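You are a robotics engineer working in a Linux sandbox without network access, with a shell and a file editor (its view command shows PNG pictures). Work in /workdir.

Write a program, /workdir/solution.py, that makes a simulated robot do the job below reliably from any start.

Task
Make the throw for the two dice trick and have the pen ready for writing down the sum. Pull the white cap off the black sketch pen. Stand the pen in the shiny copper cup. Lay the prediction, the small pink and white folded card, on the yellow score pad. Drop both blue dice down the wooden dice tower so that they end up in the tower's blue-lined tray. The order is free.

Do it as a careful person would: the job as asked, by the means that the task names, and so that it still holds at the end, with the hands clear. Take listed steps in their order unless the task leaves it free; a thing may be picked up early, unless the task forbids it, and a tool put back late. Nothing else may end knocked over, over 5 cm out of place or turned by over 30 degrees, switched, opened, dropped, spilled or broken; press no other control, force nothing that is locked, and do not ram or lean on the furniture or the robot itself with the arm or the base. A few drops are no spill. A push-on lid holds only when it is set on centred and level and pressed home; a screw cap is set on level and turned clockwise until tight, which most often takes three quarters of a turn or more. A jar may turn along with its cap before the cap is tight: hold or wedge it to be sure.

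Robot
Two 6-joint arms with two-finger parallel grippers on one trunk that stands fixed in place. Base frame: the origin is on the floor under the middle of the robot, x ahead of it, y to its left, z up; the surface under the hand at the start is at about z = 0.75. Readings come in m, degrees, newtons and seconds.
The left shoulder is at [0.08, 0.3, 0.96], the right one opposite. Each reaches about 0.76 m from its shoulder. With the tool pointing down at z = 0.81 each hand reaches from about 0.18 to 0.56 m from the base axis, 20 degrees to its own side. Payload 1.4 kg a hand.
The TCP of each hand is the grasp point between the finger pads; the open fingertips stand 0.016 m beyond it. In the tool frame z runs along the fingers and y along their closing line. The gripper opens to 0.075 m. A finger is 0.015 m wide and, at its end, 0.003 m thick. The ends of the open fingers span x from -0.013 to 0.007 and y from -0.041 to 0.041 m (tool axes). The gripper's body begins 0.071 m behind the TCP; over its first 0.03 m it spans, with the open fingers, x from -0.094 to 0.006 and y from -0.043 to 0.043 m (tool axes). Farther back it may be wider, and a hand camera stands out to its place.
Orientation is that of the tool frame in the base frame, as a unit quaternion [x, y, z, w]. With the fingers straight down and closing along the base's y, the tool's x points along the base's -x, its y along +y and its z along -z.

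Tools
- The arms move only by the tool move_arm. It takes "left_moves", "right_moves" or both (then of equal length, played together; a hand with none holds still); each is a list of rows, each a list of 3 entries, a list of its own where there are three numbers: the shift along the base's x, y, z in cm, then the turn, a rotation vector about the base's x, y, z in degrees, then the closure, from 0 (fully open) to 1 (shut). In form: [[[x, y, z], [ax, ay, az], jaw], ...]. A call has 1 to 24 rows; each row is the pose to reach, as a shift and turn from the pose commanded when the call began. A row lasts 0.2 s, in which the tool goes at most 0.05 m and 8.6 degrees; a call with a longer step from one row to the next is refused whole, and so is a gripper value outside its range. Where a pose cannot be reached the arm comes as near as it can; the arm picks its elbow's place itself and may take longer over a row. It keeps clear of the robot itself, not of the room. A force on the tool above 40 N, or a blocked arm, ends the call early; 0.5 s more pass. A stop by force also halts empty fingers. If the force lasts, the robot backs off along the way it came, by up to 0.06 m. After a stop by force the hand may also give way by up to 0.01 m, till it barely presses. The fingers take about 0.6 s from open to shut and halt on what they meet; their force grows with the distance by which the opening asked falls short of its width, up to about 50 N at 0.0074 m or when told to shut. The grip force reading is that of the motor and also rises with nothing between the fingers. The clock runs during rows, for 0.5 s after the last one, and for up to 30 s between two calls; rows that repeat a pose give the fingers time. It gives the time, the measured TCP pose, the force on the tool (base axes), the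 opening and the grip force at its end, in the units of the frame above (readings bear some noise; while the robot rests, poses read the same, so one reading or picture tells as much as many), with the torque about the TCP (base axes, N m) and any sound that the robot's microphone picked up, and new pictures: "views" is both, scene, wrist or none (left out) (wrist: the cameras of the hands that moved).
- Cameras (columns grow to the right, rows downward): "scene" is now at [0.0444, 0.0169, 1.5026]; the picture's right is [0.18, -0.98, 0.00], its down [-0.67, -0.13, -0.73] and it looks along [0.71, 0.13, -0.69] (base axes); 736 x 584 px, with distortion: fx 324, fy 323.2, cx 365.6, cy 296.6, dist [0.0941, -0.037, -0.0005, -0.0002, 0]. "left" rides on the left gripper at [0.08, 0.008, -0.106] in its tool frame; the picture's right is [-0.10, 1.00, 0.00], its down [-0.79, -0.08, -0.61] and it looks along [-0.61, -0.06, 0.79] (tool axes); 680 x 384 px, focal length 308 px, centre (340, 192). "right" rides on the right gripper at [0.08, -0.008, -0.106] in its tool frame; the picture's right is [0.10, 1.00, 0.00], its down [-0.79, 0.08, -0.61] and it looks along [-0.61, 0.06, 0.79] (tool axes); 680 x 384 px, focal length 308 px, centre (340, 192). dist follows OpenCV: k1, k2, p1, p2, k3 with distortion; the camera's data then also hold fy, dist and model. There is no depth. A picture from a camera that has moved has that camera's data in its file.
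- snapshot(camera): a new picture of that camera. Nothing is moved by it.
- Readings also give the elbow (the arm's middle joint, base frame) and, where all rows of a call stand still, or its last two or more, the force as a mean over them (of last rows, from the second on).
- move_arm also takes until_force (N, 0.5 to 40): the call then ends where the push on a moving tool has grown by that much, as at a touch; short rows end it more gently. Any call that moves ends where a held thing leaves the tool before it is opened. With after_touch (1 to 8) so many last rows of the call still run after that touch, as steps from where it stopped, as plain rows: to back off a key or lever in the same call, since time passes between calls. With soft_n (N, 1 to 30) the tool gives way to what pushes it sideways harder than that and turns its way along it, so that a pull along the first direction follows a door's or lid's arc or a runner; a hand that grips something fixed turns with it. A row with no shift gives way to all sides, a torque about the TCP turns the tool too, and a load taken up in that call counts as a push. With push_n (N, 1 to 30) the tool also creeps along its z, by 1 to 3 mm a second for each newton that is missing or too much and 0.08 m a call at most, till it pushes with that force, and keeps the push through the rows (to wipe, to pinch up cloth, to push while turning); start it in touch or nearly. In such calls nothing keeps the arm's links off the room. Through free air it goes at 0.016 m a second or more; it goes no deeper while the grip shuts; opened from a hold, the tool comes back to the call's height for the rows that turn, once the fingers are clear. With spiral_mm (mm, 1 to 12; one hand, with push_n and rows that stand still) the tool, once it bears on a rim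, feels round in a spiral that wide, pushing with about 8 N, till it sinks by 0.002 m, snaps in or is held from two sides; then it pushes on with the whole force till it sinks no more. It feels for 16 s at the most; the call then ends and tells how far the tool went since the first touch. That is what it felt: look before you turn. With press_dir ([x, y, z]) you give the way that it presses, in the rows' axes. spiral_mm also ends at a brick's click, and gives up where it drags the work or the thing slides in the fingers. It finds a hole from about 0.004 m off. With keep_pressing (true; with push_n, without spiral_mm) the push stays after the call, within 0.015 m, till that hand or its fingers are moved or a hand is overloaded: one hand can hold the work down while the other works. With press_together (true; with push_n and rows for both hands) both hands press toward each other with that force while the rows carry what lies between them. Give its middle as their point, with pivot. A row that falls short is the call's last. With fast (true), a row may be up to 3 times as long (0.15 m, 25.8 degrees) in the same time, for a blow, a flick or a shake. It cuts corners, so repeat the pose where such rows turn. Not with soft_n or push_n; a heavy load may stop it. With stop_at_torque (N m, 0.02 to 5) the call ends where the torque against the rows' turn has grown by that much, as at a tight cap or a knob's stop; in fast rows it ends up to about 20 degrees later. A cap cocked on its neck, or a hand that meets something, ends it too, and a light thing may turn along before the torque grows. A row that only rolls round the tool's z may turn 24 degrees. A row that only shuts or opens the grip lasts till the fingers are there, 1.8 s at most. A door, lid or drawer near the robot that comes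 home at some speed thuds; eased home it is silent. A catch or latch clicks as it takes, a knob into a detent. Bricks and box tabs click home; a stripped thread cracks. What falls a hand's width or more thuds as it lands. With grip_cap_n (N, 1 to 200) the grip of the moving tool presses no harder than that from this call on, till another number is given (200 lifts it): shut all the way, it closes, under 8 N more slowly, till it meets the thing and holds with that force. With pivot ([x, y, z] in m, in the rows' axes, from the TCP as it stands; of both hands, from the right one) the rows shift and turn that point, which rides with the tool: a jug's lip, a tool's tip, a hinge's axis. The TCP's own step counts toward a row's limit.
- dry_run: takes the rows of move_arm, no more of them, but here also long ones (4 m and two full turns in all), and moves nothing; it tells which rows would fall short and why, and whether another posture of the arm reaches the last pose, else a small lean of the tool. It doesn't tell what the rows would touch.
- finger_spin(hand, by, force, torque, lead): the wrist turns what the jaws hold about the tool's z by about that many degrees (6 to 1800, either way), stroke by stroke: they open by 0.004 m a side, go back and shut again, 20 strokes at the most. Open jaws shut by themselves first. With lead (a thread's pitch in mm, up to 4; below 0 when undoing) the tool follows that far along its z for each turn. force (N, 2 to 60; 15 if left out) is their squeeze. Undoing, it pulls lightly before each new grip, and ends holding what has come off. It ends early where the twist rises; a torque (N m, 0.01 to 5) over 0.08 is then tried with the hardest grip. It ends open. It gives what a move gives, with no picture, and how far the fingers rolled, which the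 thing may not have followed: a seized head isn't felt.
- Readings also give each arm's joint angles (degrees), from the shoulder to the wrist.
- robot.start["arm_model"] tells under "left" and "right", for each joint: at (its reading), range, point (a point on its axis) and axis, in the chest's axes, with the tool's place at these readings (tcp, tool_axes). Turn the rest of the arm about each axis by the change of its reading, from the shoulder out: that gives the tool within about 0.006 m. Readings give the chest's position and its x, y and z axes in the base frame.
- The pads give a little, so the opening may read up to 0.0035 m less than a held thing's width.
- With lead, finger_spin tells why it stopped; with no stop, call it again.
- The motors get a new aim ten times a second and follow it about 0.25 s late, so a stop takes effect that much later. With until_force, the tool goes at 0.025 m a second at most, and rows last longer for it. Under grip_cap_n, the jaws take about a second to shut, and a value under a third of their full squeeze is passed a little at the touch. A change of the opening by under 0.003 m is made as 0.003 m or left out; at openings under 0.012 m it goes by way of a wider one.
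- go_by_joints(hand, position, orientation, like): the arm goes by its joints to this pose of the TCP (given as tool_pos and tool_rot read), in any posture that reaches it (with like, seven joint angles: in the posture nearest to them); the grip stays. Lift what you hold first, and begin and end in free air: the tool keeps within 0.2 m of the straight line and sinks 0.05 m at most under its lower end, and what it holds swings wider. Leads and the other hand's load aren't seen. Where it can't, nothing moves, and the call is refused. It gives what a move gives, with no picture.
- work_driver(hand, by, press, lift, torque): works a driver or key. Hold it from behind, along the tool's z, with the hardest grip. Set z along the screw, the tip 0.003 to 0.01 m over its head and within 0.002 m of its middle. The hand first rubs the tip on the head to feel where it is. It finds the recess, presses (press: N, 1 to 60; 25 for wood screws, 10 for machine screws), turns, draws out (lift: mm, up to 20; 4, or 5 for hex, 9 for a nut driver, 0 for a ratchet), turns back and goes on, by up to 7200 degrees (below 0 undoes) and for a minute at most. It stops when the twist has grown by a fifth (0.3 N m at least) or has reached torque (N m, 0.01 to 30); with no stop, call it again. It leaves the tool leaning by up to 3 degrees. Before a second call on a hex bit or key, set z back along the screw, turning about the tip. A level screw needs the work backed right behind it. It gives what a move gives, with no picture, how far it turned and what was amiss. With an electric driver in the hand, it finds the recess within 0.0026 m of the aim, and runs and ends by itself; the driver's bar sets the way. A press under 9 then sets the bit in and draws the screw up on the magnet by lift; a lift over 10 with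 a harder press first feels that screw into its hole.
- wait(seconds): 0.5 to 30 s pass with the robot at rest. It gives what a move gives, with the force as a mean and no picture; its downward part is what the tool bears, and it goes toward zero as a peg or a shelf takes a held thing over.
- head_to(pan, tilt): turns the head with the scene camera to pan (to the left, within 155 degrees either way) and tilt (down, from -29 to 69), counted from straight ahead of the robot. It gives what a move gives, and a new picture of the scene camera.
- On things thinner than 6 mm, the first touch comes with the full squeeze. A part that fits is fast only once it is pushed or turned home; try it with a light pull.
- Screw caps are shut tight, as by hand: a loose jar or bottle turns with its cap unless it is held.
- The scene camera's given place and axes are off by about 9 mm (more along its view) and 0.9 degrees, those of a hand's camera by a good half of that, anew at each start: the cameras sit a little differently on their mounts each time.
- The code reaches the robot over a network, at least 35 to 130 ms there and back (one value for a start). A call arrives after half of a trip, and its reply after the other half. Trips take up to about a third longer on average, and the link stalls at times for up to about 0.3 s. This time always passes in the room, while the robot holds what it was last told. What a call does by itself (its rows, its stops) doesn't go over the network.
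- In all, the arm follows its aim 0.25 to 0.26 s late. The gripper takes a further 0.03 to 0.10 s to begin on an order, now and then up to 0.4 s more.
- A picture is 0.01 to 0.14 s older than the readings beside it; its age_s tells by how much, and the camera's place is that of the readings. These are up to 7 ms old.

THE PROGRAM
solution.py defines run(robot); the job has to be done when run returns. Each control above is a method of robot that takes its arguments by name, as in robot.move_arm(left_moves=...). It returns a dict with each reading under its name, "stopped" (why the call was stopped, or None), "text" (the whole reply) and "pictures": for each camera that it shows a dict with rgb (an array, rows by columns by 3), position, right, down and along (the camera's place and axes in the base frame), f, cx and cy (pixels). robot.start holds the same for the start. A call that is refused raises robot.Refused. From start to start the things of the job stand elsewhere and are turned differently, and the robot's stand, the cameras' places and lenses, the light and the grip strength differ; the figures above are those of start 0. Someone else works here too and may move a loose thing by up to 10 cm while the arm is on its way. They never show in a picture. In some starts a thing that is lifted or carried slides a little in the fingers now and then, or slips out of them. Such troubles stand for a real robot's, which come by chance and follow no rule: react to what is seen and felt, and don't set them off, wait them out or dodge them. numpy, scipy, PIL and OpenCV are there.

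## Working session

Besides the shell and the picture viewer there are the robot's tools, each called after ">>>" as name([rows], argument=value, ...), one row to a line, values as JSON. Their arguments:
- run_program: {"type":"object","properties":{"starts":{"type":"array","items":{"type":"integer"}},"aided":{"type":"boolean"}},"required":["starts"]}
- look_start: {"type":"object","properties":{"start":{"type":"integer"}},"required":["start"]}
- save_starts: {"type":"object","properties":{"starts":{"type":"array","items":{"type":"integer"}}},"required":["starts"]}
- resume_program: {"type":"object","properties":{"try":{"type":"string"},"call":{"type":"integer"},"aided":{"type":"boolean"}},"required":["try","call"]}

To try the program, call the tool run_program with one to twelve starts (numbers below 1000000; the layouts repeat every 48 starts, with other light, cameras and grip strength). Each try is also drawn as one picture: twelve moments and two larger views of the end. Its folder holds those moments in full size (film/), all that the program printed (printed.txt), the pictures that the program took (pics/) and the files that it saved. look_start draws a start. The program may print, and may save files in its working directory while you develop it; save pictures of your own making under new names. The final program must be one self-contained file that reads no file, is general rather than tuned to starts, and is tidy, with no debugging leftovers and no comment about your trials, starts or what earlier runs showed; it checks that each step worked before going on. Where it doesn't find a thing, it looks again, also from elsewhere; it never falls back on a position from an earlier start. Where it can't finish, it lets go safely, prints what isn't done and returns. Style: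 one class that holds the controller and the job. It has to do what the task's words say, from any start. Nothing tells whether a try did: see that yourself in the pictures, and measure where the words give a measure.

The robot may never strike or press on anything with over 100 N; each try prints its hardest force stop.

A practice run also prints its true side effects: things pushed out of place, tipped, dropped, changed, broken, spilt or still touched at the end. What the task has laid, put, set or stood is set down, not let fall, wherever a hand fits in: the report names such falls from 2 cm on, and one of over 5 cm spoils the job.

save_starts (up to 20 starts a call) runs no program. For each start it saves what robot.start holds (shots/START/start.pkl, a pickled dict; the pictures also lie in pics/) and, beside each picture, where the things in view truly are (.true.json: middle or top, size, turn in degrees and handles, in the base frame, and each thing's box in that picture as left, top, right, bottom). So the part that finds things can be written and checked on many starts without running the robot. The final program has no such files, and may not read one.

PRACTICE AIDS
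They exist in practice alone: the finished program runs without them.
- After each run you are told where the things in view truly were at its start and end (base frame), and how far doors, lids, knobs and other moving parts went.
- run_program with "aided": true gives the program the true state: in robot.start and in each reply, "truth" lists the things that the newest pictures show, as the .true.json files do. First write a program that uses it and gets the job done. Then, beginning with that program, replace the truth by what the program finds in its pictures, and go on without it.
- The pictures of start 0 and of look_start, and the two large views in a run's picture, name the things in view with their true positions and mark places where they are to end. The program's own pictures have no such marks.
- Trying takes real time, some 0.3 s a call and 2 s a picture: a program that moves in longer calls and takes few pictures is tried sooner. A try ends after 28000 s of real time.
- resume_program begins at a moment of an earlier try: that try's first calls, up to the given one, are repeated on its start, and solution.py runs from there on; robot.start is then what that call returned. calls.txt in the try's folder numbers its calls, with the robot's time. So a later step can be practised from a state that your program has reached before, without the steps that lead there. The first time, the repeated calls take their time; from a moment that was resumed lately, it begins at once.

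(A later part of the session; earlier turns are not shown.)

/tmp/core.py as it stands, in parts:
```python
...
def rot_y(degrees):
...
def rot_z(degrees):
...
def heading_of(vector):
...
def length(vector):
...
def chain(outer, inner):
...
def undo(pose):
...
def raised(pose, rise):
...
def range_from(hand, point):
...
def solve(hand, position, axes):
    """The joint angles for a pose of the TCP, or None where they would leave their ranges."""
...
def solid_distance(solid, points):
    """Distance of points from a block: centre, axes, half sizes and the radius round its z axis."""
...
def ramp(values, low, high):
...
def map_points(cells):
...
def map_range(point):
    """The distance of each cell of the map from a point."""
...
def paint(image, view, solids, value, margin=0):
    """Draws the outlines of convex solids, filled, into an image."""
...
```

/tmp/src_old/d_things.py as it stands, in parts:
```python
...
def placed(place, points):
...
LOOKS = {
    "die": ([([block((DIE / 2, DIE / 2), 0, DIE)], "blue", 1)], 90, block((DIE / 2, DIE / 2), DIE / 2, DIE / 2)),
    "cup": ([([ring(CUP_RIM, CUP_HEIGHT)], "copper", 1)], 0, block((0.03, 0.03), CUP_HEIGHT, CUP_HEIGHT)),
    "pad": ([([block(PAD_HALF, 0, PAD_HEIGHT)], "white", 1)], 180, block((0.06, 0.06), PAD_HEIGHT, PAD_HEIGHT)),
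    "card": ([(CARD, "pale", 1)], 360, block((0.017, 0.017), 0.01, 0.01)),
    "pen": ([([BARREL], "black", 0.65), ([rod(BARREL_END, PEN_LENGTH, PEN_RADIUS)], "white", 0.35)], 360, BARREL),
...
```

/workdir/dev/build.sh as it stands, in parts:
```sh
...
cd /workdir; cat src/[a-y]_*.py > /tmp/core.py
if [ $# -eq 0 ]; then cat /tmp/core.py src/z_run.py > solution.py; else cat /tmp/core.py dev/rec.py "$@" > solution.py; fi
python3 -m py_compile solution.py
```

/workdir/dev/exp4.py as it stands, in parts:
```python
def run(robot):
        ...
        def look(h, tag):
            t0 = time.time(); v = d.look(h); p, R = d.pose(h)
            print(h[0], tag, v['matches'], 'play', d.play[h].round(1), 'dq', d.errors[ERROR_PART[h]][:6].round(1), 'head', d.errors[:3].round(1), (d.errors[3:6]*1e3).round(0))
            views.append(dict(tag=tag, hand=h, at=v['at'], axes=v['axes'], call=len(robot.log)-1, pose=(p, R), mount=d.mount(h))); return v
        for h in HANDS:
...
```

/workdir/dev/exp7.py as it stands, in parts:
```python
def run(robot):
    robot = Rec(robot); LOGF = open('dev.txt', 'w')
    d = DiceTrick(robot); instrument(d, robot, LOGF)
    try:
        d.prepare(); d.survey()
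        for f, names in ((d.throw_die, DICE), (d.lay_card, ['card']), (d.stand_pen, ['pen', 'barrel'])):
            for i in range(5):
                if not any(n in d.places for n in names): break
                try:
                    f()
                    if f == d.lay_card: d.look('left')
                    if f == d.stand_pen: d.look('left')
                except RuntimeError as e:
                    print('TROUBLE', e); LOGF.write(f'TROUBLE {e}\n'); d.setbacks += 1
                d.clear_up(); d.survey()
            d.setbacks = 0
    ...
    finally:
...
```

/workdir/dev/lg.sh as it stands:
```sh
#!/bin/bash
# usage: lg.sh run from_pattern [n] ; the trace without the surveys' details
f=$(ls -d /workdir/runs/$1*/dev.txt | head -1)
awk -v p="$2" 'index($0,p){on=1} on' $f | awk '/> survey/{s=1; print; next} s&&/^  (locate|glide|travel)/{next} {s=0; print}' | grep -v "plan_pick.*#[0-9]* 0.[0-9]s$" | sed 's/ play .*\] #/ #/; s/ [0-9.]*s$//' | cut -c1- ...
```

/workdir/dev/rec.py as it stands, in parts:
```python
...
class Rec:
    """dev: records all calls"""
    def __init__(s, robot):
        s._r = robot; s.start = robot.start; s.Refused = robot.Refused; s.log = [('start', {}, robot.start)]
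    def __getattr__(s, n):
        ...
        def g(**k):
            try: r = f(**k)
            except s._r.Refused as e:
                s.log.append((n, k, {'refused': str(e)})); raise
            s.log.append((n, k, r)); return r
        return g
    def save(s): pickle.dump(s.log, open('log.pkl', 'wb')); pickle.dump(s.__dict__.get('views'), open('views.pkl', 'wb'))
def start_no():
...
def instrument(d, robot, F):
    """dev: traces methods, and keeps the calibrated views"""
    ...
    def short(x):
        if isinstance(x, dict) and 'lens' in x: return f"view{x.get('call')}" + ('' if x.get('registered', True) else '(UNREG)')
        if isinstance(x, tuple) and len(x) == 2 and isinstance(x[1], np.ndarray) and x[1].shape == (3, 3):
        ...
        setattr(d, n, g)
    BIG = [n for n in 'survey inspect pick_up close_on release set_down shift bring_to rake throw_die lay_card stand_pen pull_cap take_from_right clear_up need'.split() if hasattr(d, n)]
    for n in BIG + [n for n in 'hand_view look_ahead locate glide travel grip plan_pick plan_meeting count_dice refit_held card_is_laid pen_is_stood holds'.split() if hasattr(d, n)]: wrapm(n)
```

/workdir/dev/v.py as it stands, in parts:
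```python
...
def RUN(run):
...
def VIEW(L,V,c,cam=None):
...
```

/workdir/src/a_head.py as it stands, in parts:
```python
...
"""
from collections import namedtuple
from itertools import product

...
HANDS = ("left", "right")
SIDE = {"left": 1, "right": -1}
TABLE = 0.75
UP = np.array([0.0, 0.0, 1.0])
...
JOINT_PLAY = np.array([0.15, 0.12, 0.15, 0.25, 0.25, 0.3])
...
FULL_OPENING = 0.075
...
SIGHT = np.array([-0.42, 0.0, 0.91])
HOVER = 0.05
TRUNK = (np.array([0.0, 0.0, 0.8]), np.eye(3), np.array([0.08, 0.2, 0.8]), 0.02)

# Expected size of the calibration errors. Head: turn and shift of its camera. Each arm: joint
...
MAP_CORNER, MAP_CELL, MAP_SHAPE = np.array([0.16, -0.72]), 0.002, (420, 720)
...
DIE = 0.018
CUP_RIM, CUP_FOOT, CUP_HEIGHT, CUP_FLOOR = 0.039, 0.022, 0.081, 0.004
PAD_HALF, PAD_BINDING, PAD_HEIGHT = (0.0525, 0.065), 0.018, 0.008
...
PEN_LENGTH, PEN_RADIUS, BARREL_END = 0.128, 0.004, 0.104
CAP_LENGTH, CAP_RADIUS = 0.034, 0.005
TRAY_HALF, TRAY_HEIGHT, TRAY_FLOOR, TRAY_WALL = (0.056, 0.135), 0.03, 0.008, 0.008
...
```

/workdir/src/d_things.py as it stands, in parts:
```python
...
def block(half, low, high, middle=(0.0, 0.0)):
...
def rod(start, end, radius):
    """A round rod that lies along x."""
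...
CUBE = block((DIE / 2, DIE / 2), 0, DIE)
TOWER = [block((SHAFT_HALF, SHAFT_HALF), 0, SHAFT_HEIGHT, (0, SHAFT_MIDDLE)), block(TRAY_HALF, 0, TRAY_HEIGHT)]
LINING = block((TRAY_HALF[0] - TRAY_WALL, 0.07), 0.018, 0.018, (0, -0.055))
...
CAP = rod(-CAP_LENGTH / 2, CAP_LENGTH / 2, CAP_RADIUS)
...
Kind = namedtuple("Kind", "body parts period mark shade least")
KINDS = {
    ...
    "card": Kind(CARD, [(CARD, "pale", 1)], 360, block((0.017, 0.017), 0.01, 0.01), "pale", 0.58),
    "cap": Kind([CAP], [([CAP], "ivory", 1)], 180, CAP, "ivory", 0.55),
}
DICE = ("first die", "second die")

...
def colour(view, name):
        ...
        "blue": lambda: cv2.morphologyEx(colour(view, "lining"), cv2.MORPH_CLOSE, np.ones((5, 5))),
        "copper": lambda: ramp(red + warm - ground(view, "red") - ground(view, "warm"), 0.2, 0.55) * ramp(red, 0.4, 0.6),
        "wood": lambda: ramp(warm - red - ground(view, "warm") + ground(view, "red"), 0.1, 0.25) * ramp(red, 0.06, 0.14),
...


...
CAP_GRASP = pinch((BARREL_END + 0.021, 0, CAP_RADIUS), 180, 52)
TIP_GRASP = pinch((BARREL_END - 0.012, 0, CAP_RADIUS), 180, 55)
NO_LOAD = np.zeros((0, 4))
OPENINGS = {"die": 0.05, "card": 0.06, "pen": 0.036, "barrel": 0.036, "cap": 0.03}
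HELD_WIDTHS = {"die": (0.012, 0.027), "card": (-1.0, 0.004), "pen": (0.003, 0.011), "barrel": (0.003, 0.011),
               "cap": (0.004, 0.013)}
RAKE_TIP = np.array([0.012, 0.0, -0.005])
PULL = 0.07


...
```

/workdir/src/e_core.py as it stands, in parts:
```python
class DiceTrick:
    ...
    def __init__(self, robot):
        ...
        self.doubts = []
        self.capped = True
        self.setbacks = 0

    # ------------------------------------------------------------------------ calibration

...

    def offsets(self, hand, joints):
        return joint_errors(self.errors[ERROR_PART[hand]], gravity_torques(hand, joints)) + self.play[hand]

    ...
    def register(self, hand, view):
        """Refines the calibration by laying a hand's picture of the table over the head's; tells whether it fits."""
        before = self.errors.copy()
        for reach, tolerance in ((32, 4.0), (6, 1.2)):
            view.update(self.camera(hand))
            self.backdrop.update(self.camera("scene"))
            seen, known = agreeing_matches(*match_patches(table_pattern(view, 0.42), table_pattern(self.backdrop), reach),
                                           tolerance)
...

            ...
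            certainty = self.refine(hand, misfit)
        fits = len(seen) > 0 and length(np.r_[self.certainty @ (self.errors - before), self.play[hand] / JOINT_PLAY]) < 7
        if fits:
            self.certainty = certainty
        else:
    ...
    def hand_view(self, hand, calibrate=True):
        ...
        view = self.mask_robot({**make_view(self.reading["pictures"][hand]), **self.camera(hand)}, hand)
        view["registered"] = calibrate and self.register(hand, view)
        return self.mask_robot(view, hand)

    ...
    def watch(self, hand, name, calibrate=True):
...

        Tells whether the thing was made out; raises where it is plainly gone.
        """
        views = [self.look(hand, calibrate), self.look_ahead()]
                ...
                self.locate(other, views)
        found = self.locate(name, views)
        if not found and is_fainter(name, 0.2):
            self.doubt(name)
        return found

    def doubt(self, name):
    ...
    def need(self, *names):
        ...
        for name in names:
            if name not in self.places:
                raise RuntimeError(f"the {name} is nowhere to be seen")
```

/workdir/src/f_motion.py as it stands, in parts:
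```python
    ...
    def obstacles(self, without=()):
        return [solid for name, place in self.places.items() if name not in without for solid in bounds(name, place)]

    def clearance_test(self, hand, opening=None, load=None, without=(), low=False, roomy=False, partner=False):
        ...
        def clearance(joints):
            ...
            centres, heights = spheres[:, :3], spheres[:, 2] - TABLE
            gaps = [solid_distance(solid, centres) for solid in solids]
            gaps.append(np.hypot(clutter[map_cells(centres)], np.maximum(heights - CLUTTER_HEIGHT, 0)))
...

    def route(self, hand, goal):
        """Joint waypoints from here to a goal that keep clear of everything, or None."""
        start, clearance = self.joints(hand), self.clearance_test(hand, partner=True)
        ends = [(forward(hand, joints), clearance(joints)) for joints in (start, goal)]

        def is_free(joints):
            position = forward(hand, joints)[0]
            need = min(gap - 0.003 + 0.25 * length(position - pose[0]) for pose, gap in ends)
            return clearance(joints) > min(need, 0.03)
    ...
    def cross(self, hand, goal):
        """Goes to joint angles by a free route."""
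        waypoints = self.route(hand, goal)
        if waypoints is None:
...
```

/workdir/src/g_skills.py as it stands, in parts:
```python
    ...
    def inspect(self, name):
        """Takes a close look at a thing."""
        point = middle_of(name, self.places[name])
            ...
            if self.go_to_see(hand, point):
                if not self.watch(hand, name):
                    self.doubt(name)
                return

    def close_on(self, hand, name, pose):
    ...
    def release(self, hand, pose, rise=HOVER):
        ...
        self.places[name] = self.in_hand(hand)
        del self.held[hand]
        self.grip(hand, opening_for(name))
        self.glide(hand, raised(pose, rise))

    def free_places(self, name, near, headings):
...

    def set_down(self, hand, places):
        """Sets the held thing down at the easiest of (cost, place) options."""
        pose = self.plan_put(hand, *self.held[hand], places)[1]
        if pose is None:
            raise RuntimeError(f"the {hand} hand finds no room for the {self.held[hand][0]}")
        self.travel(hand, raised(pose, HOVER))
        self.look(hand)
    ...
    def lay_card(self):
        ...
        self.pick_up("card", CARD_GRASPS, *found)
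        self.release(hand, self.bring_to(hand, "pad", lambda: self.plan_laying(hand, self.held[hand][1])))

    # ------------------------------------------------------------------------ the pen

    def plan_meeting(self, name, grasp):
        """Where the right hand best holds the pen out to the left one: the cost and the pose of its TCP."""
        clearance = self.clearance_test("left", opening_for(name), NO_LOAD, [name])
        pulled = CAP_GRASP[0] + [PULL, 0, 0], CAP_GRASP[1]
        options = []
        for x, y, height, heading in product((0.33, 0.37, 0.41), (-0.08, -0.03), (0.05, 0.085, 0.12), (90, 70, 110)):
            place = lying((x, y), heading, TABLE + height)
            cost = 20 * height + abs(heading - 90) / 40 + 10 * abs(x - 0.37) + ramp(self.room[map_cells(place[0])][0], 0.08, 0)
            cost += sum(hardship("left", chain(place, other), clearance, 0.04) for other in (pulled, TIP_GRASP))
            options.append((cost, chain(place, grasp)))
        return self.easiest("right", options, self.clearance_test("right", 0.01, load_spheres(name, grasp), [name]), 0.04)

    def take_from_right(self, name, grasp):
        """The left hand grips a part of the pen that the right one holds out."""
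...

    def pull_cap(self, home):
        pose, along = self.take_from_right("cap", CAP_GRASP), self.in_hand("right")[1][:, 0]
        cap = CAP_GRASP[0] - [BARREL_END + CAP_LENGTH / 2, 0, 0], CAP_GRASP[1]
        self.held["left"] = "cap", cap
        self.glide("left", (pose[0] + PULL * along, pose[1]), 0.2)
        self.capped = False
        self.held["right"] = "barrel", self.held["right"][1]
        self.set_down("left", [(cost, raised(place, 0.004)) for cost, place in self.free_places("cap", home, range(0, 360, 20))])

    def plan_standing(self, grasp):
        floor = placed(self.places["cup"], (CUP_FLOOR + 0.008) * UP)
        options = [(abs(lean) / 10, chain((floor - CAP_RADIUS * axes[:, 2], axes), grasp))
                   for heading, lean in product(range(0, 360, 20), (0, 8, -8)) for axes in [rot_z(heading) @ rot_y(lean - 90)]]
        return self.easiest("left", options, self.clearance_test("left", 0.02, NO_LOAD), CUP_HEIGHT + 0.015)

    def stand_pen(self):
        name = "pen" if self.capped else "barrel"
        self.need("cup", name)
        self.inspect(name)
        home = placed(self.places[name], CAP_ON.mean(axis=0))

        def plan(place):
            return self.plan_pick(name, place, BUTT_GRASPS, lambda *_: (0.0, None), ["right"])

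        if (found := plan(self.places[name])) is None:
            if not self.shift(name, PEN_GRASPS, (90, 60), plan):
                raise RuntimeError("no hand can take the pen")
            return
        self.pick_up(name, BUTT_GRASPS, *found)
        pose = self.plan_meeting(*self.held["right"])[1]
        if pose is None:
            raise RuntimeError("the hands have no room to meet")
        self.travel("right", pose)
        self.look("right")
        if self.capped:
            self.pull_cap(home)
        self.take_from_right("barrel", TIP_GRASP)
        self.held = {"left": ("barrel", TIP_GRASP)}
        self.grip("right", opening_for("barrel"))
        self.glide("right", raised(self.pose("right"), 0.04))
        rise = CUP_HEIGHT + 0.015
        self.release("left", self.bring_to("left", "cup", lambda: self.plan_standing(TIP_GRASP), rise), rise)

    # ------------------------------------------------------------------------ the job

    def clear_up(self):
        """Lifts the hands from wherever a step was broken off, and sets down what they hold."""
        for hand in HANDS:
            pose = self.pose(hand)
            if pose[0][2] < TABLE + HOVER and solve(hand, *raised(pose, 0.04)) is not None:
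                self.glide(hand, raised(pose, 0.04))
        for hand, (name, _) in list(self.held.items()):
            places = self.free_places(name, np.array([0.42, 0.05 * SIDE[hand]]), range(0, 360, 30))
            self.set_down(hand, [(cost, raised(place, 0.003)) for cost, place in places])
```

```bash
cd /workdir; cp -r src /tmp/src_b; python3 - <<'E'
import re
def sub(f,a,b,n=1):
    s=open(f).read(); assert s.count(a)>=1,(f,a); open(f,'w').write(s.replace(a,b) if n==0 else s.replace(a,b,n))
A,D,E,F,G=['src/'+x for x in 'a_head.py d_things.py e_core.py f_motion.py g_skills.py'.split()]
sub(A,"from collections import namedtuple\n","from collections import Counter, namedtuple\nfrom contextlib import suppress\n")
sub(D,'"card": (-1.0, 0.004)','"card": (0.004, 0.014)')
sub(D,"PULL = 0.07\n","PULLS = (0.07, 0.1)\n")
sub(D,"TIP_GRASP =","CAP_SEAT = np.array([BARREL_END + CAP_LENGTH / 2, 0.0, 0.0]), np.eye(3)\nTIP_GRASP =")
sub(D,'''    "cap": Kind([CAP], [([CAP], "ivory", 1)], 180, CAP, "ivory", 0.55),
''','''    "cap": Kind([CAP], [([CAP], "ivory", 1)], 180, CAP, "ivory", 0.55),
    "throw": Kind([CUBE], [([TOP_FACE], "bright", 1)], 90, TOP_FACE, "bright", 0.4),
''')
sub(D,"TOWER = [","TOP_FACE = block((DIE / 2, DIE / 2), TRAY_FLOOR + DIE, TRAY_FLOOR + DIE)\nTOWER = [")
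sub(D,'''        "copper": lambda''','''        "bright": lambda: cv2.morphologyEx(ramp(off_median(np.log(light) - warm), 0.15, 0.4) * ramp(red + warm, 0.2, -0.1),
                                           cv2.MORPH_CLOSE, np.ones((5, 5))),
        "copper": lambda''')
sub(E,"        self.capped = True\n        self.setbacks = 0\n","        self.capped = True\n        self.delivered = Counter()\n        self.setbacks = 0\n")
sub(E,'''        view["registered"] = calibrate and self.register(hand, view)
''','''        if calibrate:
            self.register(hand, view)
''')
sub(E,'''; tells whether it fits."""''','''."""''')
sub(E,'''        fits = len(seen) > 0 and length(np.r_[self.certainty @ (self.errors - before), self.play[hand] / JOINT_PLAY]) < 7
        if fits:
''','''        if len(seen) and length(np.r_[self.certainty @ (self.errors - before), self.play[hand] / JOINT_PLAY]) < 7:
''')
sub(E,'''        view.update(self.camera(hand))
        return fits
''','''        view.update(self.camera(hand))
''')
sub(E,'''    def offsets(self''','''    def holds(self, hand):
        return self.opening(hand) > 0.002

    def offsets(self''')
sub(E,'''        Tells whether the thing was made out; raises where it is plainly gone.
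''','''        Returns the views if the thing was made out; raises where it is plainly gone.
''')
sub(E,'''        found = self.locate(name, views)
        if not found and is_fainter(name, 0.2):
            self.doubt(name)
        return found
''','''        if self.locate(name, views):
            return views
        if is_fainter(name, 0.2):
            self.doubt(name)
        return []
''')
sub(E,'''            if name not in self.places:
                raise RuntimeError(f"the {name} is nowhere''','''            if name not in self.places:
                self.setbacks += MOST_SETBACKS // 2
                raise RuntimeError(f"the {name} is nowhere''')
sub(A,"HOVER = 0.05\n","HOVER = 0.05\nMARGIN = 0.004\n")
sub(A,"UP = np","MOST_STEPS, MOST_SETBACKS = 30, 8\nUP = np")
sub(F,'''        return [solid for name, place in self.places.items() if name not in without for solid in bounds(name, place)]
''','''        solids = [solid for name, place in self.places.items() if name not in without for solid in bounds(name, place)]
        if "cup" in self.places and self.delivered["cup"] and "left" not in self.held:
            solids.append((placed(self.places["cup"], 0.1 * UP), np.eye(3), 0.02 * UP, 0.055))
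        return solids
''')
sub(F,"gaps = [solid_distance(solid, centres) for solid in solids]","gaps = [solid_distance(solid, centres) - MARGIN for solid in solids]")
sub(F,"def route(self, hand, goal):",'def route(self, hand, goal, growth):')
sub(F,'''that keep clear of everything, or None."""''','''that keep clear of everything, or None.

        Near its ends the route may be as tight as they are; from there the gap has to widen at a rate of `growth`.
        """''')
sub(F,"gap - 0.003 + 0.25 *","gap - 0.003 + growth *")
sub(F,"waypoints = self.route(hand, goal)","waypoints = self.route(hand, goal, 0.25) or self.route(hand, goal, 0.05)")

s=open(G).read()
s=s.replace('''        """Takes a close look at a thing."""''','''        """Takes a close look at a thing and returns the views."""''')
s=s.replace('''                if not self.watch(hand, name):
                    self.doubt(name)
                return
''','''                return self.watch(hand, name) or self.doubt(name)
        return []

    def confirm(self, target, point, view, test):
        """Tells whether a test holds for the head's view or, failing that, for a close look at a point of a target."""
        if target not in self.places:
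            return False
        if test(view):
            return True
        point = placed(self.places[target], point)
        hand = min(HANDS, key=lambda hand: range_from(hand, point))
        return self.go_to_see(hand, point) and test(self.look(hand))
''')
s=s.replace('''    def set_down(self, hand, places):
        """Sets the held thing down at the easiest of (cost, place) options."""
        pose = self.plan_put(hand, *self.held[hand], places)[1]
''','''    def set_down(self, hand, places):
        """Sets the held thing down at the easiest of (cost, place) options, as low as the hand can get."""
        poses = (self.plan_put(hand, *self.held[hand], [(cost, raised(place, rise)) for cost, place in places])[1]
                 for rise in (0.001, 0.004, 0.01, 0.018))
        pose = next((pose for pose in poses if pose is not None), None)
''')
s=s.replace('''        del self.held[hand]
        self.grip(hand, 0.04)
        self.robot.wait(seconds=1.5)
''','''        if not self.holds(hand):
            raise RuntimeError(f"the {name} has slipped out")
        del self.held[hand]
        self.grip(hand, 0.04)
        self.delivered["tower"] += 1
        self.robot.wait(seconds=1.5)

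    def count_dice(self, view):
        """How many dice a view shows in the tray."""
        view = {**view, "valid": view["valid"].copy()}
        tray = solid_distance((placed(self.places["tower"], LINING.mean(axis=0)), self.places["tower"][1], np.ptp(LINING, axis=0) / 2, 0.0),
                              map_points(np.argwhere(self.work_area)) + 0.018 * UP) < 0.004
        region = np.zeros(MAP_SHAPE, bool)
        region[self.work_area] = tray
        for count in range(len(DICE)):
            quality, place = max(find("throw", [view], region, 2), key=first, default=(0, None))
            if quality < KINDS["throw"].least:
                return count
            paint(view["valid"], view, [placed(place, TOP_FACE), placed(raised(place, -DIE / 2), TOP_FACE)], 0, 1)
        return len(DICE)

    def dice_are_thrown(self, view):
        return (self.delivered["tower"] >= len(DICE) and not any(name in self.places for name in DICE) and
                self.confirm("tower", LINING.mean(axis=0), view, lambda view: self.count_dice(view) == len(DICE)))
''')
s=s.replace('''self.held[hand][1])))

    # ------------------------------------------------------------------------ the pen
''','''self.held[hand][1])))
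        self.delivered["pad"] += 1

    def share_covered(self, view):
        """The share of the pad's paper that has another colour than the rest."""
        paper = placed(self.places["pad"], block(np.array(PAD_HALF) - 0.008, PAD_HEIGHT, PAD_HEIGHT))
        paper = paint(np.zeros_like(view["valid"]), view, [paper], 1) * view["valid"] > 0
        if paper.sum() < 100:
            return 0.0
        tints = np.stack([view["red"][paper], view["warm"][paper]])
        return float((np.abs(tints - np.median(tints, axis=1, keepdims=True)).max(axis=0) > 0.07).mean())

    def card_is_laid(self, view):
        return self.delivered["pad"] > 0 and self.confirm("pad", PAD_HEIGHT * UP, view, lambda view: self.share_covered(view) > 0.03)

    # ------------------------------------------------------------------------ the pen
''')
s=s.replace("CAP_GRASP[0] + [PULL, 0, 0]","CAP_GRASP[0] + [PULLS[0], 0, 0]")
i=s.index("    def pull_cap(");j=s.index("    def plan_standing(")
s=s[:i]+'''    def pull_cap(self, home):
        """The left hand pulls the cap off the pen in the right one and sets it down near a point."""
        position, axes = self.take_from_right("cap", CAP_GRASP)
        along = self.in_hand("right")[1][:, 0]

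        def are_apart():
            return (self.pose("left")[0] - chain(self.in_hand("right"), CAP_GRASP)[0]) @ along > CAP_LENGTH + 0.01

        self.capped = False
        self.held = {"left": ("cap", chain(undo(CAP_SEAT), CAP_GRASP)), "right": ("barrel", self.held["right"][1])}
        for pull in PULLS:
            if all(map(self.holds, HANDS)) and not are_apart():
                with suppress(RuntimeError):
                    self.glide("left", (position + pull * along, axes), 0.2)
        if not self.holds("right"):
            self.held["left"] = "pen", CAP_GRASP
        elif not are_apart():
            del self.held["left"]
        if not (all(map(self.holds, HANDS)) and are_apart()):
            raise RuntimeError("the cap hasn't come off in the hand")
        self.set_down("left", self.free_places("cap", home, range(0, 360, 20)))

    def find_pen(self):
        """Takes a close look at the pen, sees whether it wears its cap and returns its name."""
        name = "pen" if self.capped else "barrel"
        self.need("cup", name)
        views = self.inspect(name)
        if views and not self.capped:
            place = self.places[name]
            place = fit_place("pen", views, middle_of(name, place), heading_of(place[1][:, 0]) + np.array([0, 180]))[1]
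            if likeness("cap", chain(place, CAP_SEAT), views) > 0.4:
                self.capped, name = True, "pen"
                self.places = {other: self.places[other] for other in self.places if other not in ("barrel", "cap")}
                self.note(name, place)
        return name

'''+s[j:]
s=s.replace('''        name = "pen" if self.capped else "barrel"
        self.need("cup", name)
        self.inspect(name)
        home =''','''        name = self.find_pen()
        home =''')
s=s.replace('''        self.glide("right", raised(self.pose("right"), 0.04))
        rise = CUP_HEIGHT + 0.015
        self.release("left", self.bring_to("left", "cup", lambda: self.plan_standing(TIP_GRASP), rise), rise)
''','''        position, axes = self.pose("right")
        self.glide("right", (position - 0.07 * self.in_hand("left")[1][:, 0] + 0.04 * UP, axes))
        rise = CUP_HEIGHT + 0.015
        self.release("left", self.bring_to("left", "cup", lambda: self.plan_standing(TIP_GRASP), rise), rise)
        del self.places["barrel"]
        self.delivered["cup"] += 1

    def standing_likeness(self, view):
        """How well the best of the ways in which a pen can lean in the cup fits a view."""
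        def fit(heading, lean):
            axes = rot_z(heading) @ rot_y(lean - 90)
            rim = placed(self.places["cup"], CUP_HEIGHT * UP) + (CUP_RIM - PEN_RADIUS) * rot_z(heading)[:, 0]
            votes, seen = evidence(view, [placed((rim - CAP_RADIUS * axes[:, 2], axes), rod(-0.045, 0.02, PEN_RADIUS))], "grey").T
            fill, spill = votes / np.maximum(seen, 0.5)
            return (0.5 + fill) * (0.5 - spill) ** 2

        return max(fit(heading, lean) for heading, lean in product(range(0, 360, 5), (12, 20, 28, 36)))

    def pen_is_stood(self, view):
        return self.delivered["cup"] > 0 and self.confirm("cup", CUP_HEIGHT * UP, view, lambda view: self.standing_likeness(view) > 0.3)
''')
i=s.index("    def clear_up(")
s=s[:i]+'''    def clear_up(self):
        """Frees the hands from wherever a step was broken off, and sets down what they hold."""
        self.reading = self.robot.wait(seconds=1.0)
        self.held = {hand: held for hand, held in self.held.items() if self.holds(hand)}
        for hand in HANDS:
            if hand not in self.held and self.closure[hand] > 0.9:
                self.grip(hand, 0.04)
            pose = self.pose(hand)
            if pose[0][2] < TABLE + HOVER + 0.02 and solve(hand, *raised(pose, 0.04)) is not None:
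                self.glide(hand, raised(pose, 0.04))
        for hand, (name, _) in list(self.held.items()):
            self.set_down(hand, self.free_places(name, np.array([0.42, 0.05 * SIDE[hand]]), range(0, 360, 30)))

    def attempt(self, action):
        """Tells whether an action ran to its end; where it didn't, says why."""
        try:
            action()
        except (RuntimeError, self.robot.Refused) as trouble:
            print("Setback:", trouble)
            self.setbacks += 1
            return False
        return True

    def recover(self):
        if not any(self.attempt(self.clear_up) for _ in range(3)):
            for hand in list(self.held):
                del self.held[hand]
                self.grip(hand, FULL_OPENING)

    def advance(self):
        """Checks the parts of the job in turn and works on the first open one that isn't given up."""
        view = self.survey()
        for part, (is_done, step) in self.parts.items():
            self.part, self.setbacks = part, self.past_setbacks[part]
            self.done[part] = is_done(view)
            if not self.done[part] and self.setbacks < MOST_SETBACKS:
                return step()
        self.part = None

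    def run(self):
        if not self.attempt(self.prepare):
            self.recover()
        for _ in range(MOST_STEPS):
            if not self.attempt(self.advance):
                self.recover()
            elif self.part is None:
                break
            self.past_setbacks[self.part] = self.setbacks
        for hand in HANDS:
            self.attempt(lambda: self.park(hand))
        for part in self.parts:
            print("Done:" if self.done.get(part) else "NOT done:", part)
'''
open(G,'w').write(s)
sub(E,'''        self.setbacks = 0
''','''        self.parts = {"both dice down the tower, into its tray": (self.dice_are_thrown, self.throw_die),
                      "the card on the pad": (self.card_is_laid, self.lay_card),
                      "the cap off the pen and the pen in the cup": (self.pen_is_stood, self.stand_pen)}
        self.part, self.done = None, {}
        self.setbacks, self.past_setbacks = 0, Counter()
''')
open('src/z_run.py','w').write('''

def run(robot):
    DiceTrick(robot).run()
''')
E
python3 - <<'E'
s=open('/workdir/dev/rec.py').read()
s=s.replace("            try: r = f(**k)\n","            t0 = time.time()\n            try: r = f(**k)\n").replace("s.log.append((n, k, r)); return r","s.log.append((n, k, r)); s.wall.append((t0, time.time())); return r").replace("s._r = robot;","s._r = robot; s.wall = [];")
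s=s.replace("def save(s): ","def save(s): pickle.dump(s.wall, open('wall.pkl', 'wb')); ")
s=s.replace("('' if x.get('registered', True) else '(UNREG)')","''")
s=s.replace("take_from_right clear_up need","take_from_right clear_up need find_pen")
s=s.replace("count_dice refit_held card_is_laid pen_is_stood holds","count_dice refit_held share_covered standing_likeness")
s=s.replace("    for n in BIG + [","""    att = d.attempt
    def attempt(action):
        def g():
            try: action()
            except Exception as e: F.write(f'TROUBLE {e} #{len(robot.log)-1}\\n'); raise
        return att(g)
    d.attempt = attempt
    for n in BIG + [""")
s+="""    d.parts = {k: tuple(getattr(d, f.__name__) for f in v) for k, v in d.parts.items()}
"""
open('/workdir/dev/rec.py','w').write(s)
open('/workdir/dev/exp8.py','w').write('''def run(robot):
    robot = Rec(robot); LOGF = open('dev.txt', 'w')
    d = DiceTrick(robot); instrument(d, robot, LOGF)
    try:
        d.run()
        LOGF.write('FINAL LOOKS\\n')
        for n, p, t in (('tower', LINING.mean(axis=0), d.count_dice), ('pad', PAD_HEIGHT*UP, d.share_covered), ('cup', CUP_HEIGHT*UP, d.standing_likeness)):
            d.confirm(n, p, None, lambda v: v is not None and t(v))
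        for h in HANDS: d.park(h)
    except Exception:
        LOGF.write(traceback.format_exc()); print(traceback.format_exc()[-300:])
    finally:
        robot.save(); LOGF.close()
''')
E
dev/build.sh dev/exp8.py
cat > /tmp/a.py <<'E'
exec(open('/workdir/dev/v.py').read().split("if __name__")[0])
import time
L,V=RUN('015')
class R: start=L[0][2]
d=DiceTrick(R); d.work_area=map_range(np.array([.35,0]))<.57
_f=find
def find(*a):
    r=_f(*a);print('  ',[round(q,2) for q,_ in r]);return r
for c in (16,45,76,93):
    w=VIEW(L,V,c); d.places=dict(V[-1]['places']);t=time.time()
    print(c,d.count_dice(w),d.share_covered(w),d.standing_likeness(w),time.time()-t)
E
python3 /tmp/a.py
```

```text
   [np.float32(0.16)]
16 0 0.06527884862503212 0.23897621 0.39369821548461914
   [np.float32(0.76), np.float32(0.14)]
   [np.float32(0.14)]
45 1 0.0449000778614067 0.21522525 0.6521356105804443
   [np.float32(0.76), np.float32(0.73)]
   [np.float32(0.73), np.float32(0.13)]
76 2 0.052415210688591986 0.24215221 0.730698823928833
   [np.float32(0.77), np.float32(0.75)]
   [np.float32(0.75)]
93 2 0.05316129032258064 0.2229506 0.6391096115112305
```

>>> run_program(starts=[1,4], aided=true)

```text
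start 1: the program ran to its end; ended at 684 s after 280 calls; force stops 0; side effects: none; picture: runs/016_start1/film.png
truly, at the start (base frame, m): black sketch pen middle [0.395, 0.044, 0.755], turned -85.0 degrees; copper cup top [0.523, 0.268, 0.754], turned 41.0 degrees; folded card middle [0.425, 0.218, 0.75], turned -178.0 degrees; score pad middle [0.648, 0.022, 0.754], turned -123.0 degrees; blue die middle [0.395, -0.07, 0.759], turned 75.0 degrees; dice tower middle [0.677, -0.336, 0.865], turned 23.0 degrees; blue die middle [0.715, -0.148, 0.759], turned -17.0 degrees; folded card leaf middle [0.425, 0.225, 0.764], turned to 0.3 degrees (shut -50.0, open 120.0); conjuring cup middle [0.523, 0.268, 0.79], turned 41.0 degrees; pen cap middle [0.39, 0.101, 0.755], turned -85.0 degrees; dice drawer middle [0.479, 0.5, 0.643], slid to 0.0 (shut 0.0, open 0.3); white die middle [0.585, 0.595, 0.758], turned -40.0 degrees; paper drawer middle [0.479, -0.6, 0.643], slid to 0.0 (shut 0.0, open 0.3); white die middle [0.55, 0.65, 0.758], turned -78.0 degrees; dice tray middle [0.395, 0.685, 0.769], turned -88.0 degrees; white die middle [0.615, 0.65, 0.758], turned -110.0 degrees
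truly, at the end (base frame, m): black sketch pen middle [0.532, 0.248, 0.813], turned 94.0 degrees; copper cup top [0.523, 0.268, 0.754], turned 41.0 degrees; folded card middle [0.63, 0.013, 0.758], turned 131.0 degrees; score pad middle [0.648, 0.022, 0.754], turned -123.0 degrees; blue die middle [0.694, -0.401, 0.765], turned -143.0 degrees; dice tower middle [0.677, -0.336, 0.865], turned 23.0 degrees; blue die middle [0.695, -0.448, 0.765], turned 128.0 degrees; dice tray middle [0.395, 0.685, 0.769], turned -88.0 degrees; paper drawer middle [0.479, -0.6, 0.643], slid to 0.0 (shut 0.0, open 0.3); white die middle [0.55, 0.65, 0.758], turned -78.0 degrees; dice drawer middle [0.479, 0.5, 0.643], slid to 0.0 (shut 0.0, open 0.3)
truly, parts that move: folded card leaf turns from -50 (shut) to 120 (open) degrees: 0.3 at the start, 0.3 to 4.2 on the way, 0.7 at the end; dice drawer slides from 0 (shut) to 300 (open) mm: 0 at the start, 0 to 0 on the way, 0 at the end; paper drawer slides from 0 (shut) to 300 (open) mm: 0 at the start, 0 to 0 on the way, 0 at the end; card box tongue turns from 0 (shut) to 95 (open) degrees: -7 at the start, -7 to -7 on the way, -7 at the end; card box flap turns from 0 (shut) to 90 (open) degrees: 37 at the start, 37 to 37 on the way, 37 at the end; card box right tab turns from 90 (shut) to 95 (open) degrees: 80 at the start, 80 to 80 on the way, 80 at the end; number nine tile turns from 0 (shut) to 118 (open) degrees: -0 at the start, -0 to -0 on the way, -0 at the end; number eight tile turns from 0 (shut) to 118 (open) degrees: -0 at the start, -0 to -0 on the way, -0 at the end
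Setback: the first die is nowhere to be seen
Setback: the first die is nowhere to be seen
Setback: the pen has been moved
NOT done: both dice down the tower, into its tray
Done: the card on the pad
Done: the cap off the pen and the pen in the cup

start 4: the program ran to its end; ended at 540 s after 212 calls; force stops 0; side effects: none; picture: runs/016_start4/film.png
truly, at the start (base frame, m): black sketch pen middle [0.345, 0.144, 0.755], turned -85.0 degrees; copper cup top [0.365, 0.37, 0.754], turned -45.0 degrees; folded card middle [0.444, 0.37, 0.75], turned 93.0 degrees; score pad middle [0.63, 0.17, 0.754], turned -108.0 degrees; blue die middle [0.494, -0.049, 0.759], turned -162.0 degrees; dice tower middle [0.566, -0.239, 0.865], turned -38.0 degrees; blue die middle [0.514, 0.031, 0.759], turned 93.0 degrees; conjuring cup middle [0.365, 0.37, 0.79], turned -45.0 degrees; folded card leaf middle [0.451, 0.371, 0.764], turned to 0.3 degrees (shut -50.0, open 120.0); pen cap middle [0.34, 0.201, 0.755], turned -85.0 degrees; paper drawer middle [0.429, -0.5, 0.643], slid to 0.0 (shut 0.0, open 0.3); card box tongue middle [0.794, -0.186, 0.769], turned to -7.0 degrees (shut 0.0, open 95.0); card box flap middle [0.793, -0.185, 0.758], turned to 37.0 degrees (shut 0.0, open 90.0)
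truly, at the end (base frame, m): black sketch pen middle [0.371, 0.393, 0.815], turned -99.0 degrees; copper cup top [0.365, 0.37, 0.754], turned -45.0 degrees; folded card middle [0.444, 0.37, 0.75], turned 93.0 degrees; score pad middle [0.63, 0.17, 0.754], turned -108.0 degrees; blue die middle [0.539, -0.283, 0.765], turned 47.0 degrees; dice tower middle [0.566, -0.239, 0.865], turned -38.0 degrees; blue die middle [0.585, -0.267, 0.765], turned -7.0 degrees; conjuring cup middle [0.365, 0.37, 0.79], turned -45.0 degrees; dice tray middle [0.345, 0.785, 0.769], turned -88.0 degrees; folded card leaf middle [0.451, 0.371, 0.764], turned to 0.3 degrees (shut -50.0, open 120.0); coin middle [0.46, -0.75, 0.751], turned -90.0 degrees; dice drawer middle [0.429, 0.6, 0.643], slid to 0.0 (shut 0.0, open 0.3); paper drawer middle [0.429, -0.5, 0.643], slid to 0.0 (shut 0.0, open 0.3); coin middle [0.485, -0.722, 0.751], turned -10.0 degrees; coin middle [0.472, -0.782, 0.751], turned -50.0 degrees; white die middle [0.5, 0.75, 0.758], turned -78.0 degrees
truly, parts that move: folded card leaf turns from -50 (shut) to 120 (open) degrees: 0.3 at the start, 0.3 to 0.3 on the way, 0.3 at the end; paper drawer slides from 0 (shut) to 300 (open) mm: 0 at the start, 0 to 0 on the way, 0 at the end; card box tongue turns from 0 (shut) to 95 (open) degrees: -7 at the start, -7 to -7 on the way, -7 at the end; card box flap turns from 0 (shut) to 90 (open) degrees: 37 at the start, 37 to 37 on the way, 37 at the end; dice drawer slides from 0 (shut) to 300 (open) mm: 0 at the start, 0 to 0 on the way, 0 at the end; card box right tab turns from 90 (shut) to 95 (open) degrees: 80 at the start, 80 to 80 on the way, 80 at the end; number nine tile turns from 0 (shut) to 118 (open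) degrees: -0 at the start, -0 to -0 on the way, -0 at the end; number eight tile turns from 0 (shut) to 118 (open) degrees: -0 at the start, -0 to -0 on the way, -0 at the end
Setback: no hand can take the card
Setback: no hand can take the card
Setback: no hand can take the card
Setback: the card has been moved
Setback: the card has been moved
Setback: the card has been moved
Setback: no hand can take the card
Setback: the card has been moved
Done: both dice down the tower, into its tray
NOT done: the card on the pad
Done: the cap off the pen and the pen in the cup
```

```bash
cd /workdir; python3 - <<'E'
import pickle,numpy as np,time
for r in ('016_start1','016_start4'):
    W=np.array(pickle.load(open(f'runs/{r}/wall.pkl','rb')));L=pickle.load(open(f'runs/{r}/log.pkl','rb'))
    print(r,time.strftime('%H:%M:%S',time.gmtime(W[0,0])),time.strftime('%H:%M:%S',time.gmtime(W[-1,1])),'in calls',(W[:,1]-W[:,0]).sum(),'between',(W[1:,0]-W[:-1,1]).sum())
    T=np.array([e[2].get('time',np.nan) for e in L],float)
    d=W[:,1]-W[:,0];pic=np.array([len(e[2].get('pictures') or {}) for e in L[1:]]);snap=np.array([e[0]=='snapshot' for e in L[1:]])
    print(' snapshot',snap.sum(),d[snap].mean(),' wrist',((pic>0)&~snap).sum(),d[(pic>0)&~snap].mean(),' plain',(pic==0).sum(),d[pic==0].mean(), np.percentile(d[pic==0],[10,50,90,100]))
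E
dev/lg.sh 016_start1 "throw_die" 260 | grep -v "grip\|glide\|hand_view"
```

```text
016_start1 02:30:17 02:53:53 in calls 1268.0673365592957 between 148.01138186454773
 snapshot 33 2.166040716749249  wrist 70 2.6888589245932444  plain 177 5.696993605565217 [ 2.30386324  5.17564988  9.06956792 17.33336067]
016_start4 02:30:17 02:49:17 in calls 975.8238503932953 between 164.3908610343933
 snapshot 42 2.1232733783267794  wrist 39 2.4080952619894958  plain 131 6.051379032717406 [ 1.79805899  5.17529678 11.92042565 19.4866333 ]
 > throw_die  #17
  > need tower #17
  > inspect first die #17
   travel right [350, -73, 883]h10t0 ->  err [-0.6, 0.5, -0.0] F [-2.9, -2.6, -0.9] #17
   locate first die [view18,view19] -> True [381, -72, 750]h85 q=0.81 #19
  > pick_up first die [100] right [-2, 0, 19]h0t15 #20
   travel right [381, -74, 819]h85t15 ->  err [-2.0, -0.1, -0.9] F [2.8, 0.9, -0.3] #21
   locate first die [view22,view23] -> True [380, -71, 750]h79 q=0.80 #23
   locate first die [view26,view27] -> True [380, -71, 750]h76 q=0.81 #27
   > close_on right first die [380, -73, 769]h79t15 #28
  > bring_to right tower  0.02 #31
   travel right [624, -262, 1027]h4t50 ->  err [-1.8, -1.5, -0.7] F [-3.9, 0.7, -0.4] #31
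   locate tower [view32,view33] -> True [657, -334, 750]h22 q=0.75 #33
   locate tower [view40,view41] -> True [657, -335, 750]h22 q=0.73 #41
 > survey  #45
 > throw_die  #47
  > need tower #47
  > inspect first die #47
   travel right [566, -118, 885]h-12t30 ->  err [-0.7, -0.2, 1.2] F [0.1, 0.1, 3.1] #48
   locate first die [view49,view50] -> True [694, -142, 750]h74 q=0.48 #50
  > pick_up first die [100] right [0, 7, 16]h-90t52 #51
   travel right [687, -140, 816]h-17t52 ->  err [-3.8, 0.3, -2.7] F [-5.6, -0.9, 0.7] #53
   locate first die [view54,view55] -> True [700, -146, 750]h72 q=0.50 #55
   locate first die [view58,view59] -> True [700, -146, 750]h74 q=0.50 #59
   > close_on right first die [693, -144, 766]h-18t52 #60
  > bring_to right tower  0.02 #63
   travel right [623, -264, 1027]h4t50 ->  err [-0.9, -0.8, 0.1] F [-0.1, 0.0, 2.4] #63
   locate second die [view64,view65] -> False [701, -149, 750]h68 q=0.00 #65
   locate tower [view64,view65] -> True [655, -335, 750]h22 q=0.75 #65
   locate second die [view71,view72] -> False [701, -149, 750]h68 q=0.00 #72
   locate tower [view71,view72] -> True [656, -337, 750]h22 q=0.75 #72
 > survey  #76
 count_dice view77 -> 1  #77
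 travel right [476, -355, 940]h-8t30 ->  err [0.1, 0.5, -2.1] F [-3.8, 0.7, -1.0] #78
 count_dice view79 -> 1  #79
 > throw_die  #80
  > need tower #80
  > need first die #80
   travel left [371, 291, 883]h0t0 ->  err [-0.1, 1.7, -1.0] F [-3.8, 1.0, -1.6] #81
   locate first die [view82] -> False - #82
   travel left [484, 334, 917]h-25t15 ->  err [-0.2, 0.2, 1.8] F [-5.0, -1.3, -1.9] #83
   locate first die [view84] -> False - #84
   travel left [609, 291, 885]h0t30 ->  err [0.6, 0.1, 1.5] F [-6.3, 0.3, 0.1] #85
   locate first die [view86] -> False - #86
   travel left [370, 60, 883]h-36t0 ->  err [-3.2, 1.1, -1.1] F [7.4, -5.1, 0.3] #87
   locate first die [view88] -> False - #88
   travel left [484, 85, 917]h-26t15 ->  err [0.6, 0.6, -3.1] F [-3.8, 0.7, -1.0] #89
   locate first die [view90] -> False - #90
   travel left [552, 112, 931]h-20t30 ->  err [-3.2, -0.3, -5.4] F [-5.8, 2.0, -2.9] #91
   locate first die [view92] -> False - #92
   travel right [369, -191, 874]h-9t0 ->  err [-0.7, 1.3, 1.9] F [-2.7, -1.8, 0.6] #94
   locate first die [view95] -> False - #95
   travel right [504, -132, 908]h-39t15 ->  err [0.6, 0.7, 1.2] F [-5.6, -4.1, -1.0] #96
   locate first die [view97] -> False - #97
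   travel right [555, -137, 922]h-17t30 ->  err [-1.8, -0.5, -3.9] F [1.7, 0.7, -0.6] #98
   locate first die [view99] -> False - #99
   travel right [371, -405, 874]h-19t0 ->  err [-1.8, -0.7, 0.5] F [0.0, 0.1, 1.8] #100
   locate first die [view101] -> False - #101
   travel right [519, -402, 861]h-13t15 ->  err [0.9, -1.1, -0.8] F [-6.3, 0.0, -0.6] #102
   locate first die [view103] -> False - #103
   travel right [551, -469, 922]h15t30 ->  err [0.0, 0.6, -0.1] F [-7.7, 3.7, -4.0] #104
   locate first die [view105] -> False - #105
   travel left [371, 469, 883]h3t0 ->  err [-2.3, 1.0, 0.5] F [-4.7, -1.4, 0.3] #107
   locate first die [view108] -> False - #108
   travel left [516, 477, 871]h-6t15 ->  err [2.8, 0.7, 1.4] F [-7.0, -2.8, -0.5] #109
   locate first die [view110] -> False - #110
   travel left [616, 435, 885]h15t30 ->  err [1.7, 0.8, 1.5] F [8.4, 2.5, 1.7] #111
   locate first die [view112] -> False - #112
TROUBLE the first die is nowhere to be seen #112
 > clear_up  #113
 > survey  #114
 count_dice view115 -> 1  #115
 travel right [544, -425, 894]h17t30 ->  err [-0.7, -1.3, 1.3] F [-5.4, 1.6, -1.2] #116
 count_dice view117 -> 1  #117
 > throw_die  #118
  > need tower #118
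  > need first die #118
   travel left [369, 304, 883]h-25t0 ->  err [-0.2, 1.2, -0.7] F [-2.2, 1.0, -0.2] #119
   locate first die [view120] -> False - #120
   travel left [484, 334, 917]h-25t15 ->  err [-0.9, -0.9, 0.6] F [-2.9, -1.1, -1.3] #121
   locate first die [view122] -> False - #122
   travel left [609, 291, 885]h0t30 ->  err [-0.8, -0.0, 0.9] F [-5.8, 0.0, -1.0] #123
   locate first die [view124] -> False - #124
   travel left [378, 71, 883]h-61t0 ->  err [-1.8, 1.3, -1.8] F [4.8, -4.2, 0.8] #125
   locate first die [view126] -> False - #126
   travel left [485, 85, 917]h-26t15 ->  err [0.5, -0.1, 0.7] F [-7.0, 3.0, -3.0] #127
   locate first die [view128] -> False - #128
   travel left [553, 111, 931]h-20t30 ->  err [-2.3, 1.1, -2.8] F [-1.4, 0.5, -0.8] #129
   locate first die [view130] -> False - #130
   travel right [369, -191, 874]h-9t0 ->  err [0.9, 0.9, 0.5] F [-1.7, -0.7, -0.2] #132
   locate first die [view133] -> False - #133
   travel right [464, -100, 969]h-39t15 ->  err [1.0, -0.6, 1.6] F [-11.0, -6.1, -4.8] #134
   locate first die [view135] -> False - #135
   travel right [555, -137, 922]h-17t30 ->  err [-0.0, -0.6, -5.2] F [3.2, 2.2, 1.5] #136
   locate first die [view137] -> False - #137
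   travel right [371, -405, 874]h-19t0 ->  err [-1.6, -1.0, -0.3] F [-0.3, -0.1, 2.0] #138
   locate first die [view139] -> False - #139
   travel right [519, -402, 862]h-13t15 ->  err [2.2, -0.4, 0.0] F [-5.6, 0.8, 0.0] #140
   locate first die [view141] -> False - #141
   travel right [551, -469, 922]h15t30 ->  err [-0.3, 0.5, -0.3] F [4.2, -0.9, 0.2] #142
   locate first die [view143] -> False - #143
   travel left [369, 482, 883]h-22t0 ->  err [-2.6, -0.1, -0.5] F [-3.4, 0.3, 0.0] #145
   locate first die [view146] -> False - #146
   travel left [517, 477, 871]h-6t15 ->  err [1.8, 1.0, 1.1] F [5.2, 2.4, 2.1] #147
   locate first die [view148] -> False - #148
   travel left [616, 435, 885]h15t30 ->  err [0.8, 0.5, 2.9] F [-1.8, -0.5, -0.3] #149
   locate first die [view150] -> False - #150
TROUBLE the first die is nowhere to be seen #150
 > clear_up  #151
 > survey  #152
 count_dice view153 -> 1  #153
 travel right [544, -426, 894]h17t30 ->  err [-0.6, -1.2, 1.6] F [-5.7, 1.1, 0.4] #154
 count_dice view155 -> 1  #155
 > lay_card  #156
  > need pad card #156
  > inspect card #156
   travel left [382, 214, 893]h-13t0 ->  err [1.8, -2.1, -0.6] F [-3.3, 0.9, 0.1] #157
   locate card [view158,view159] -> True [413, 216, 750]h-178 q=0.85 #159
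  > pick_up card [14] left [6, -4, 23]h-180t42 #160
   travel left [406, 220, 823]h2t42 ->  err [-1.7, 0.5, -1.1] F [3.7, -0.8, -0.4] #161
   locate cup [view162,view163] -> False [505, 263, 750]h0 q=0.12 #163
   locate card [view162,view163] -> True [412, 216, 750]h-177 q=0.85 #163
   locate card [view168,view169] -> True [415, 216, 750]h-177 q=0.64 #169
   > close_on left card [406, 220, 773]h3t42 #170
  > bring_to left pad  #173
   travel left [620, 24, 833]h-45t42 ->  err [0.1, -0.4, 2.3] F [1.7, 0.1, 1.3] #173
   locate pad [view174,view175] -> True [628, 23, 750]h57 q=0.91 #175
   locate pad [view181,view182] -> True [628, 23, 750]h55 q=0.89 #182
  > release left [619, 22, 783]h-45t42 #183
 > survey  #186
 count_dice view188 -> 1  #188
 travel right [478, -356, 940]h-8t30 ->  err [0.8, -1.1, -0.8] F [-4.3, -0.2, -1.5] #189
 count_dice view190 -> 1  #190
 share_covered view188 -> 0.2264  #190
 > stand_pen  #191
  > find_pen  #191
   > need cup pen #191
   > inspect pen #191
    travel left [349, 46, 888]h-13t0 ->  err [-1.1, -0.4, -0.0] F [-2.4, 2.8, -0.7] #192
    locate pen [view193,view194] -> True [383, -21, 750]h93 q=0.75 #194
  > pick_up pen [[0.25,[19, 0, 14]h0t35],[0,[18, 0, 14]h0t40],[0.4,[17, 0, 13]h0t48]] right [18, 0, 14]h0t40 #195
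   travel right [382, -3, 814]h-267t40 ->  err [-0.0, -0.6, 0.7] F [-0.1, -0.7, 1.4] #198
   locate pen [view199,view200] -> True [378, 61, 750]h-86 q=0.54 #200
TROUBLE the pen has been moved #200
 > clear_up  #201
 > survey  #203
 count_dice view205 -> 1  #205
 travel right [545, -426, 894]h17t30 ->  err [2.0, -2.0, 0.2] F [-3.2, 0.6, -1.0] #206
 count_dice view207 -> 1  #207
 share_covered view205 -> 0.2287  #207
 > stand_pen  #208
  > find_pen  #208
   > need cup pen #208
   > inspect pen #208
    travel left [350, 59, 888]h-38t0 ->  err [-0.3, -1.9, 0.8] F [-3.4, 3.1, -1.2] #209
    locate pen [view210,view211] -> True [383, -21, 750]h93 q=0.69 #211
  > pick_up pen [[0.25,[19, 0, 14]h0t35],[0,[18, 0, 14]h0t40],[0.4,[17, 0, 13]h0t48]] right [19, 0, 14]h0t35 #212
   travel right [382, -2, 814]h-267t35 ->  err [1.3, 0.1, -0.4] F [-0.4, -1.2, 0.5] #215
   locate pen [view216,view217] -> True [384, -21, 750]h94 q=0.48 #217
   locate pen [view220,view221] -> False [384, -21, 750]h94 q=0.41 #221
   > close_on right pen [383, -2, 764]h-266t35 #222
  plan_meeting pen [19, 0, 14]h0t35 -> [1.819,[410, -61, 814]h90t35]  #224
  travel right [410, -61, 814]h90t35 ->  err [-2.4, -0.5, -3.0] F [2.6, 1.3, -1.1] #225
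  > pull_cap [0.377, 0.1, 0.755] #227
   > take_from_right cap [130, 0, 8]h-180t52 #227
```

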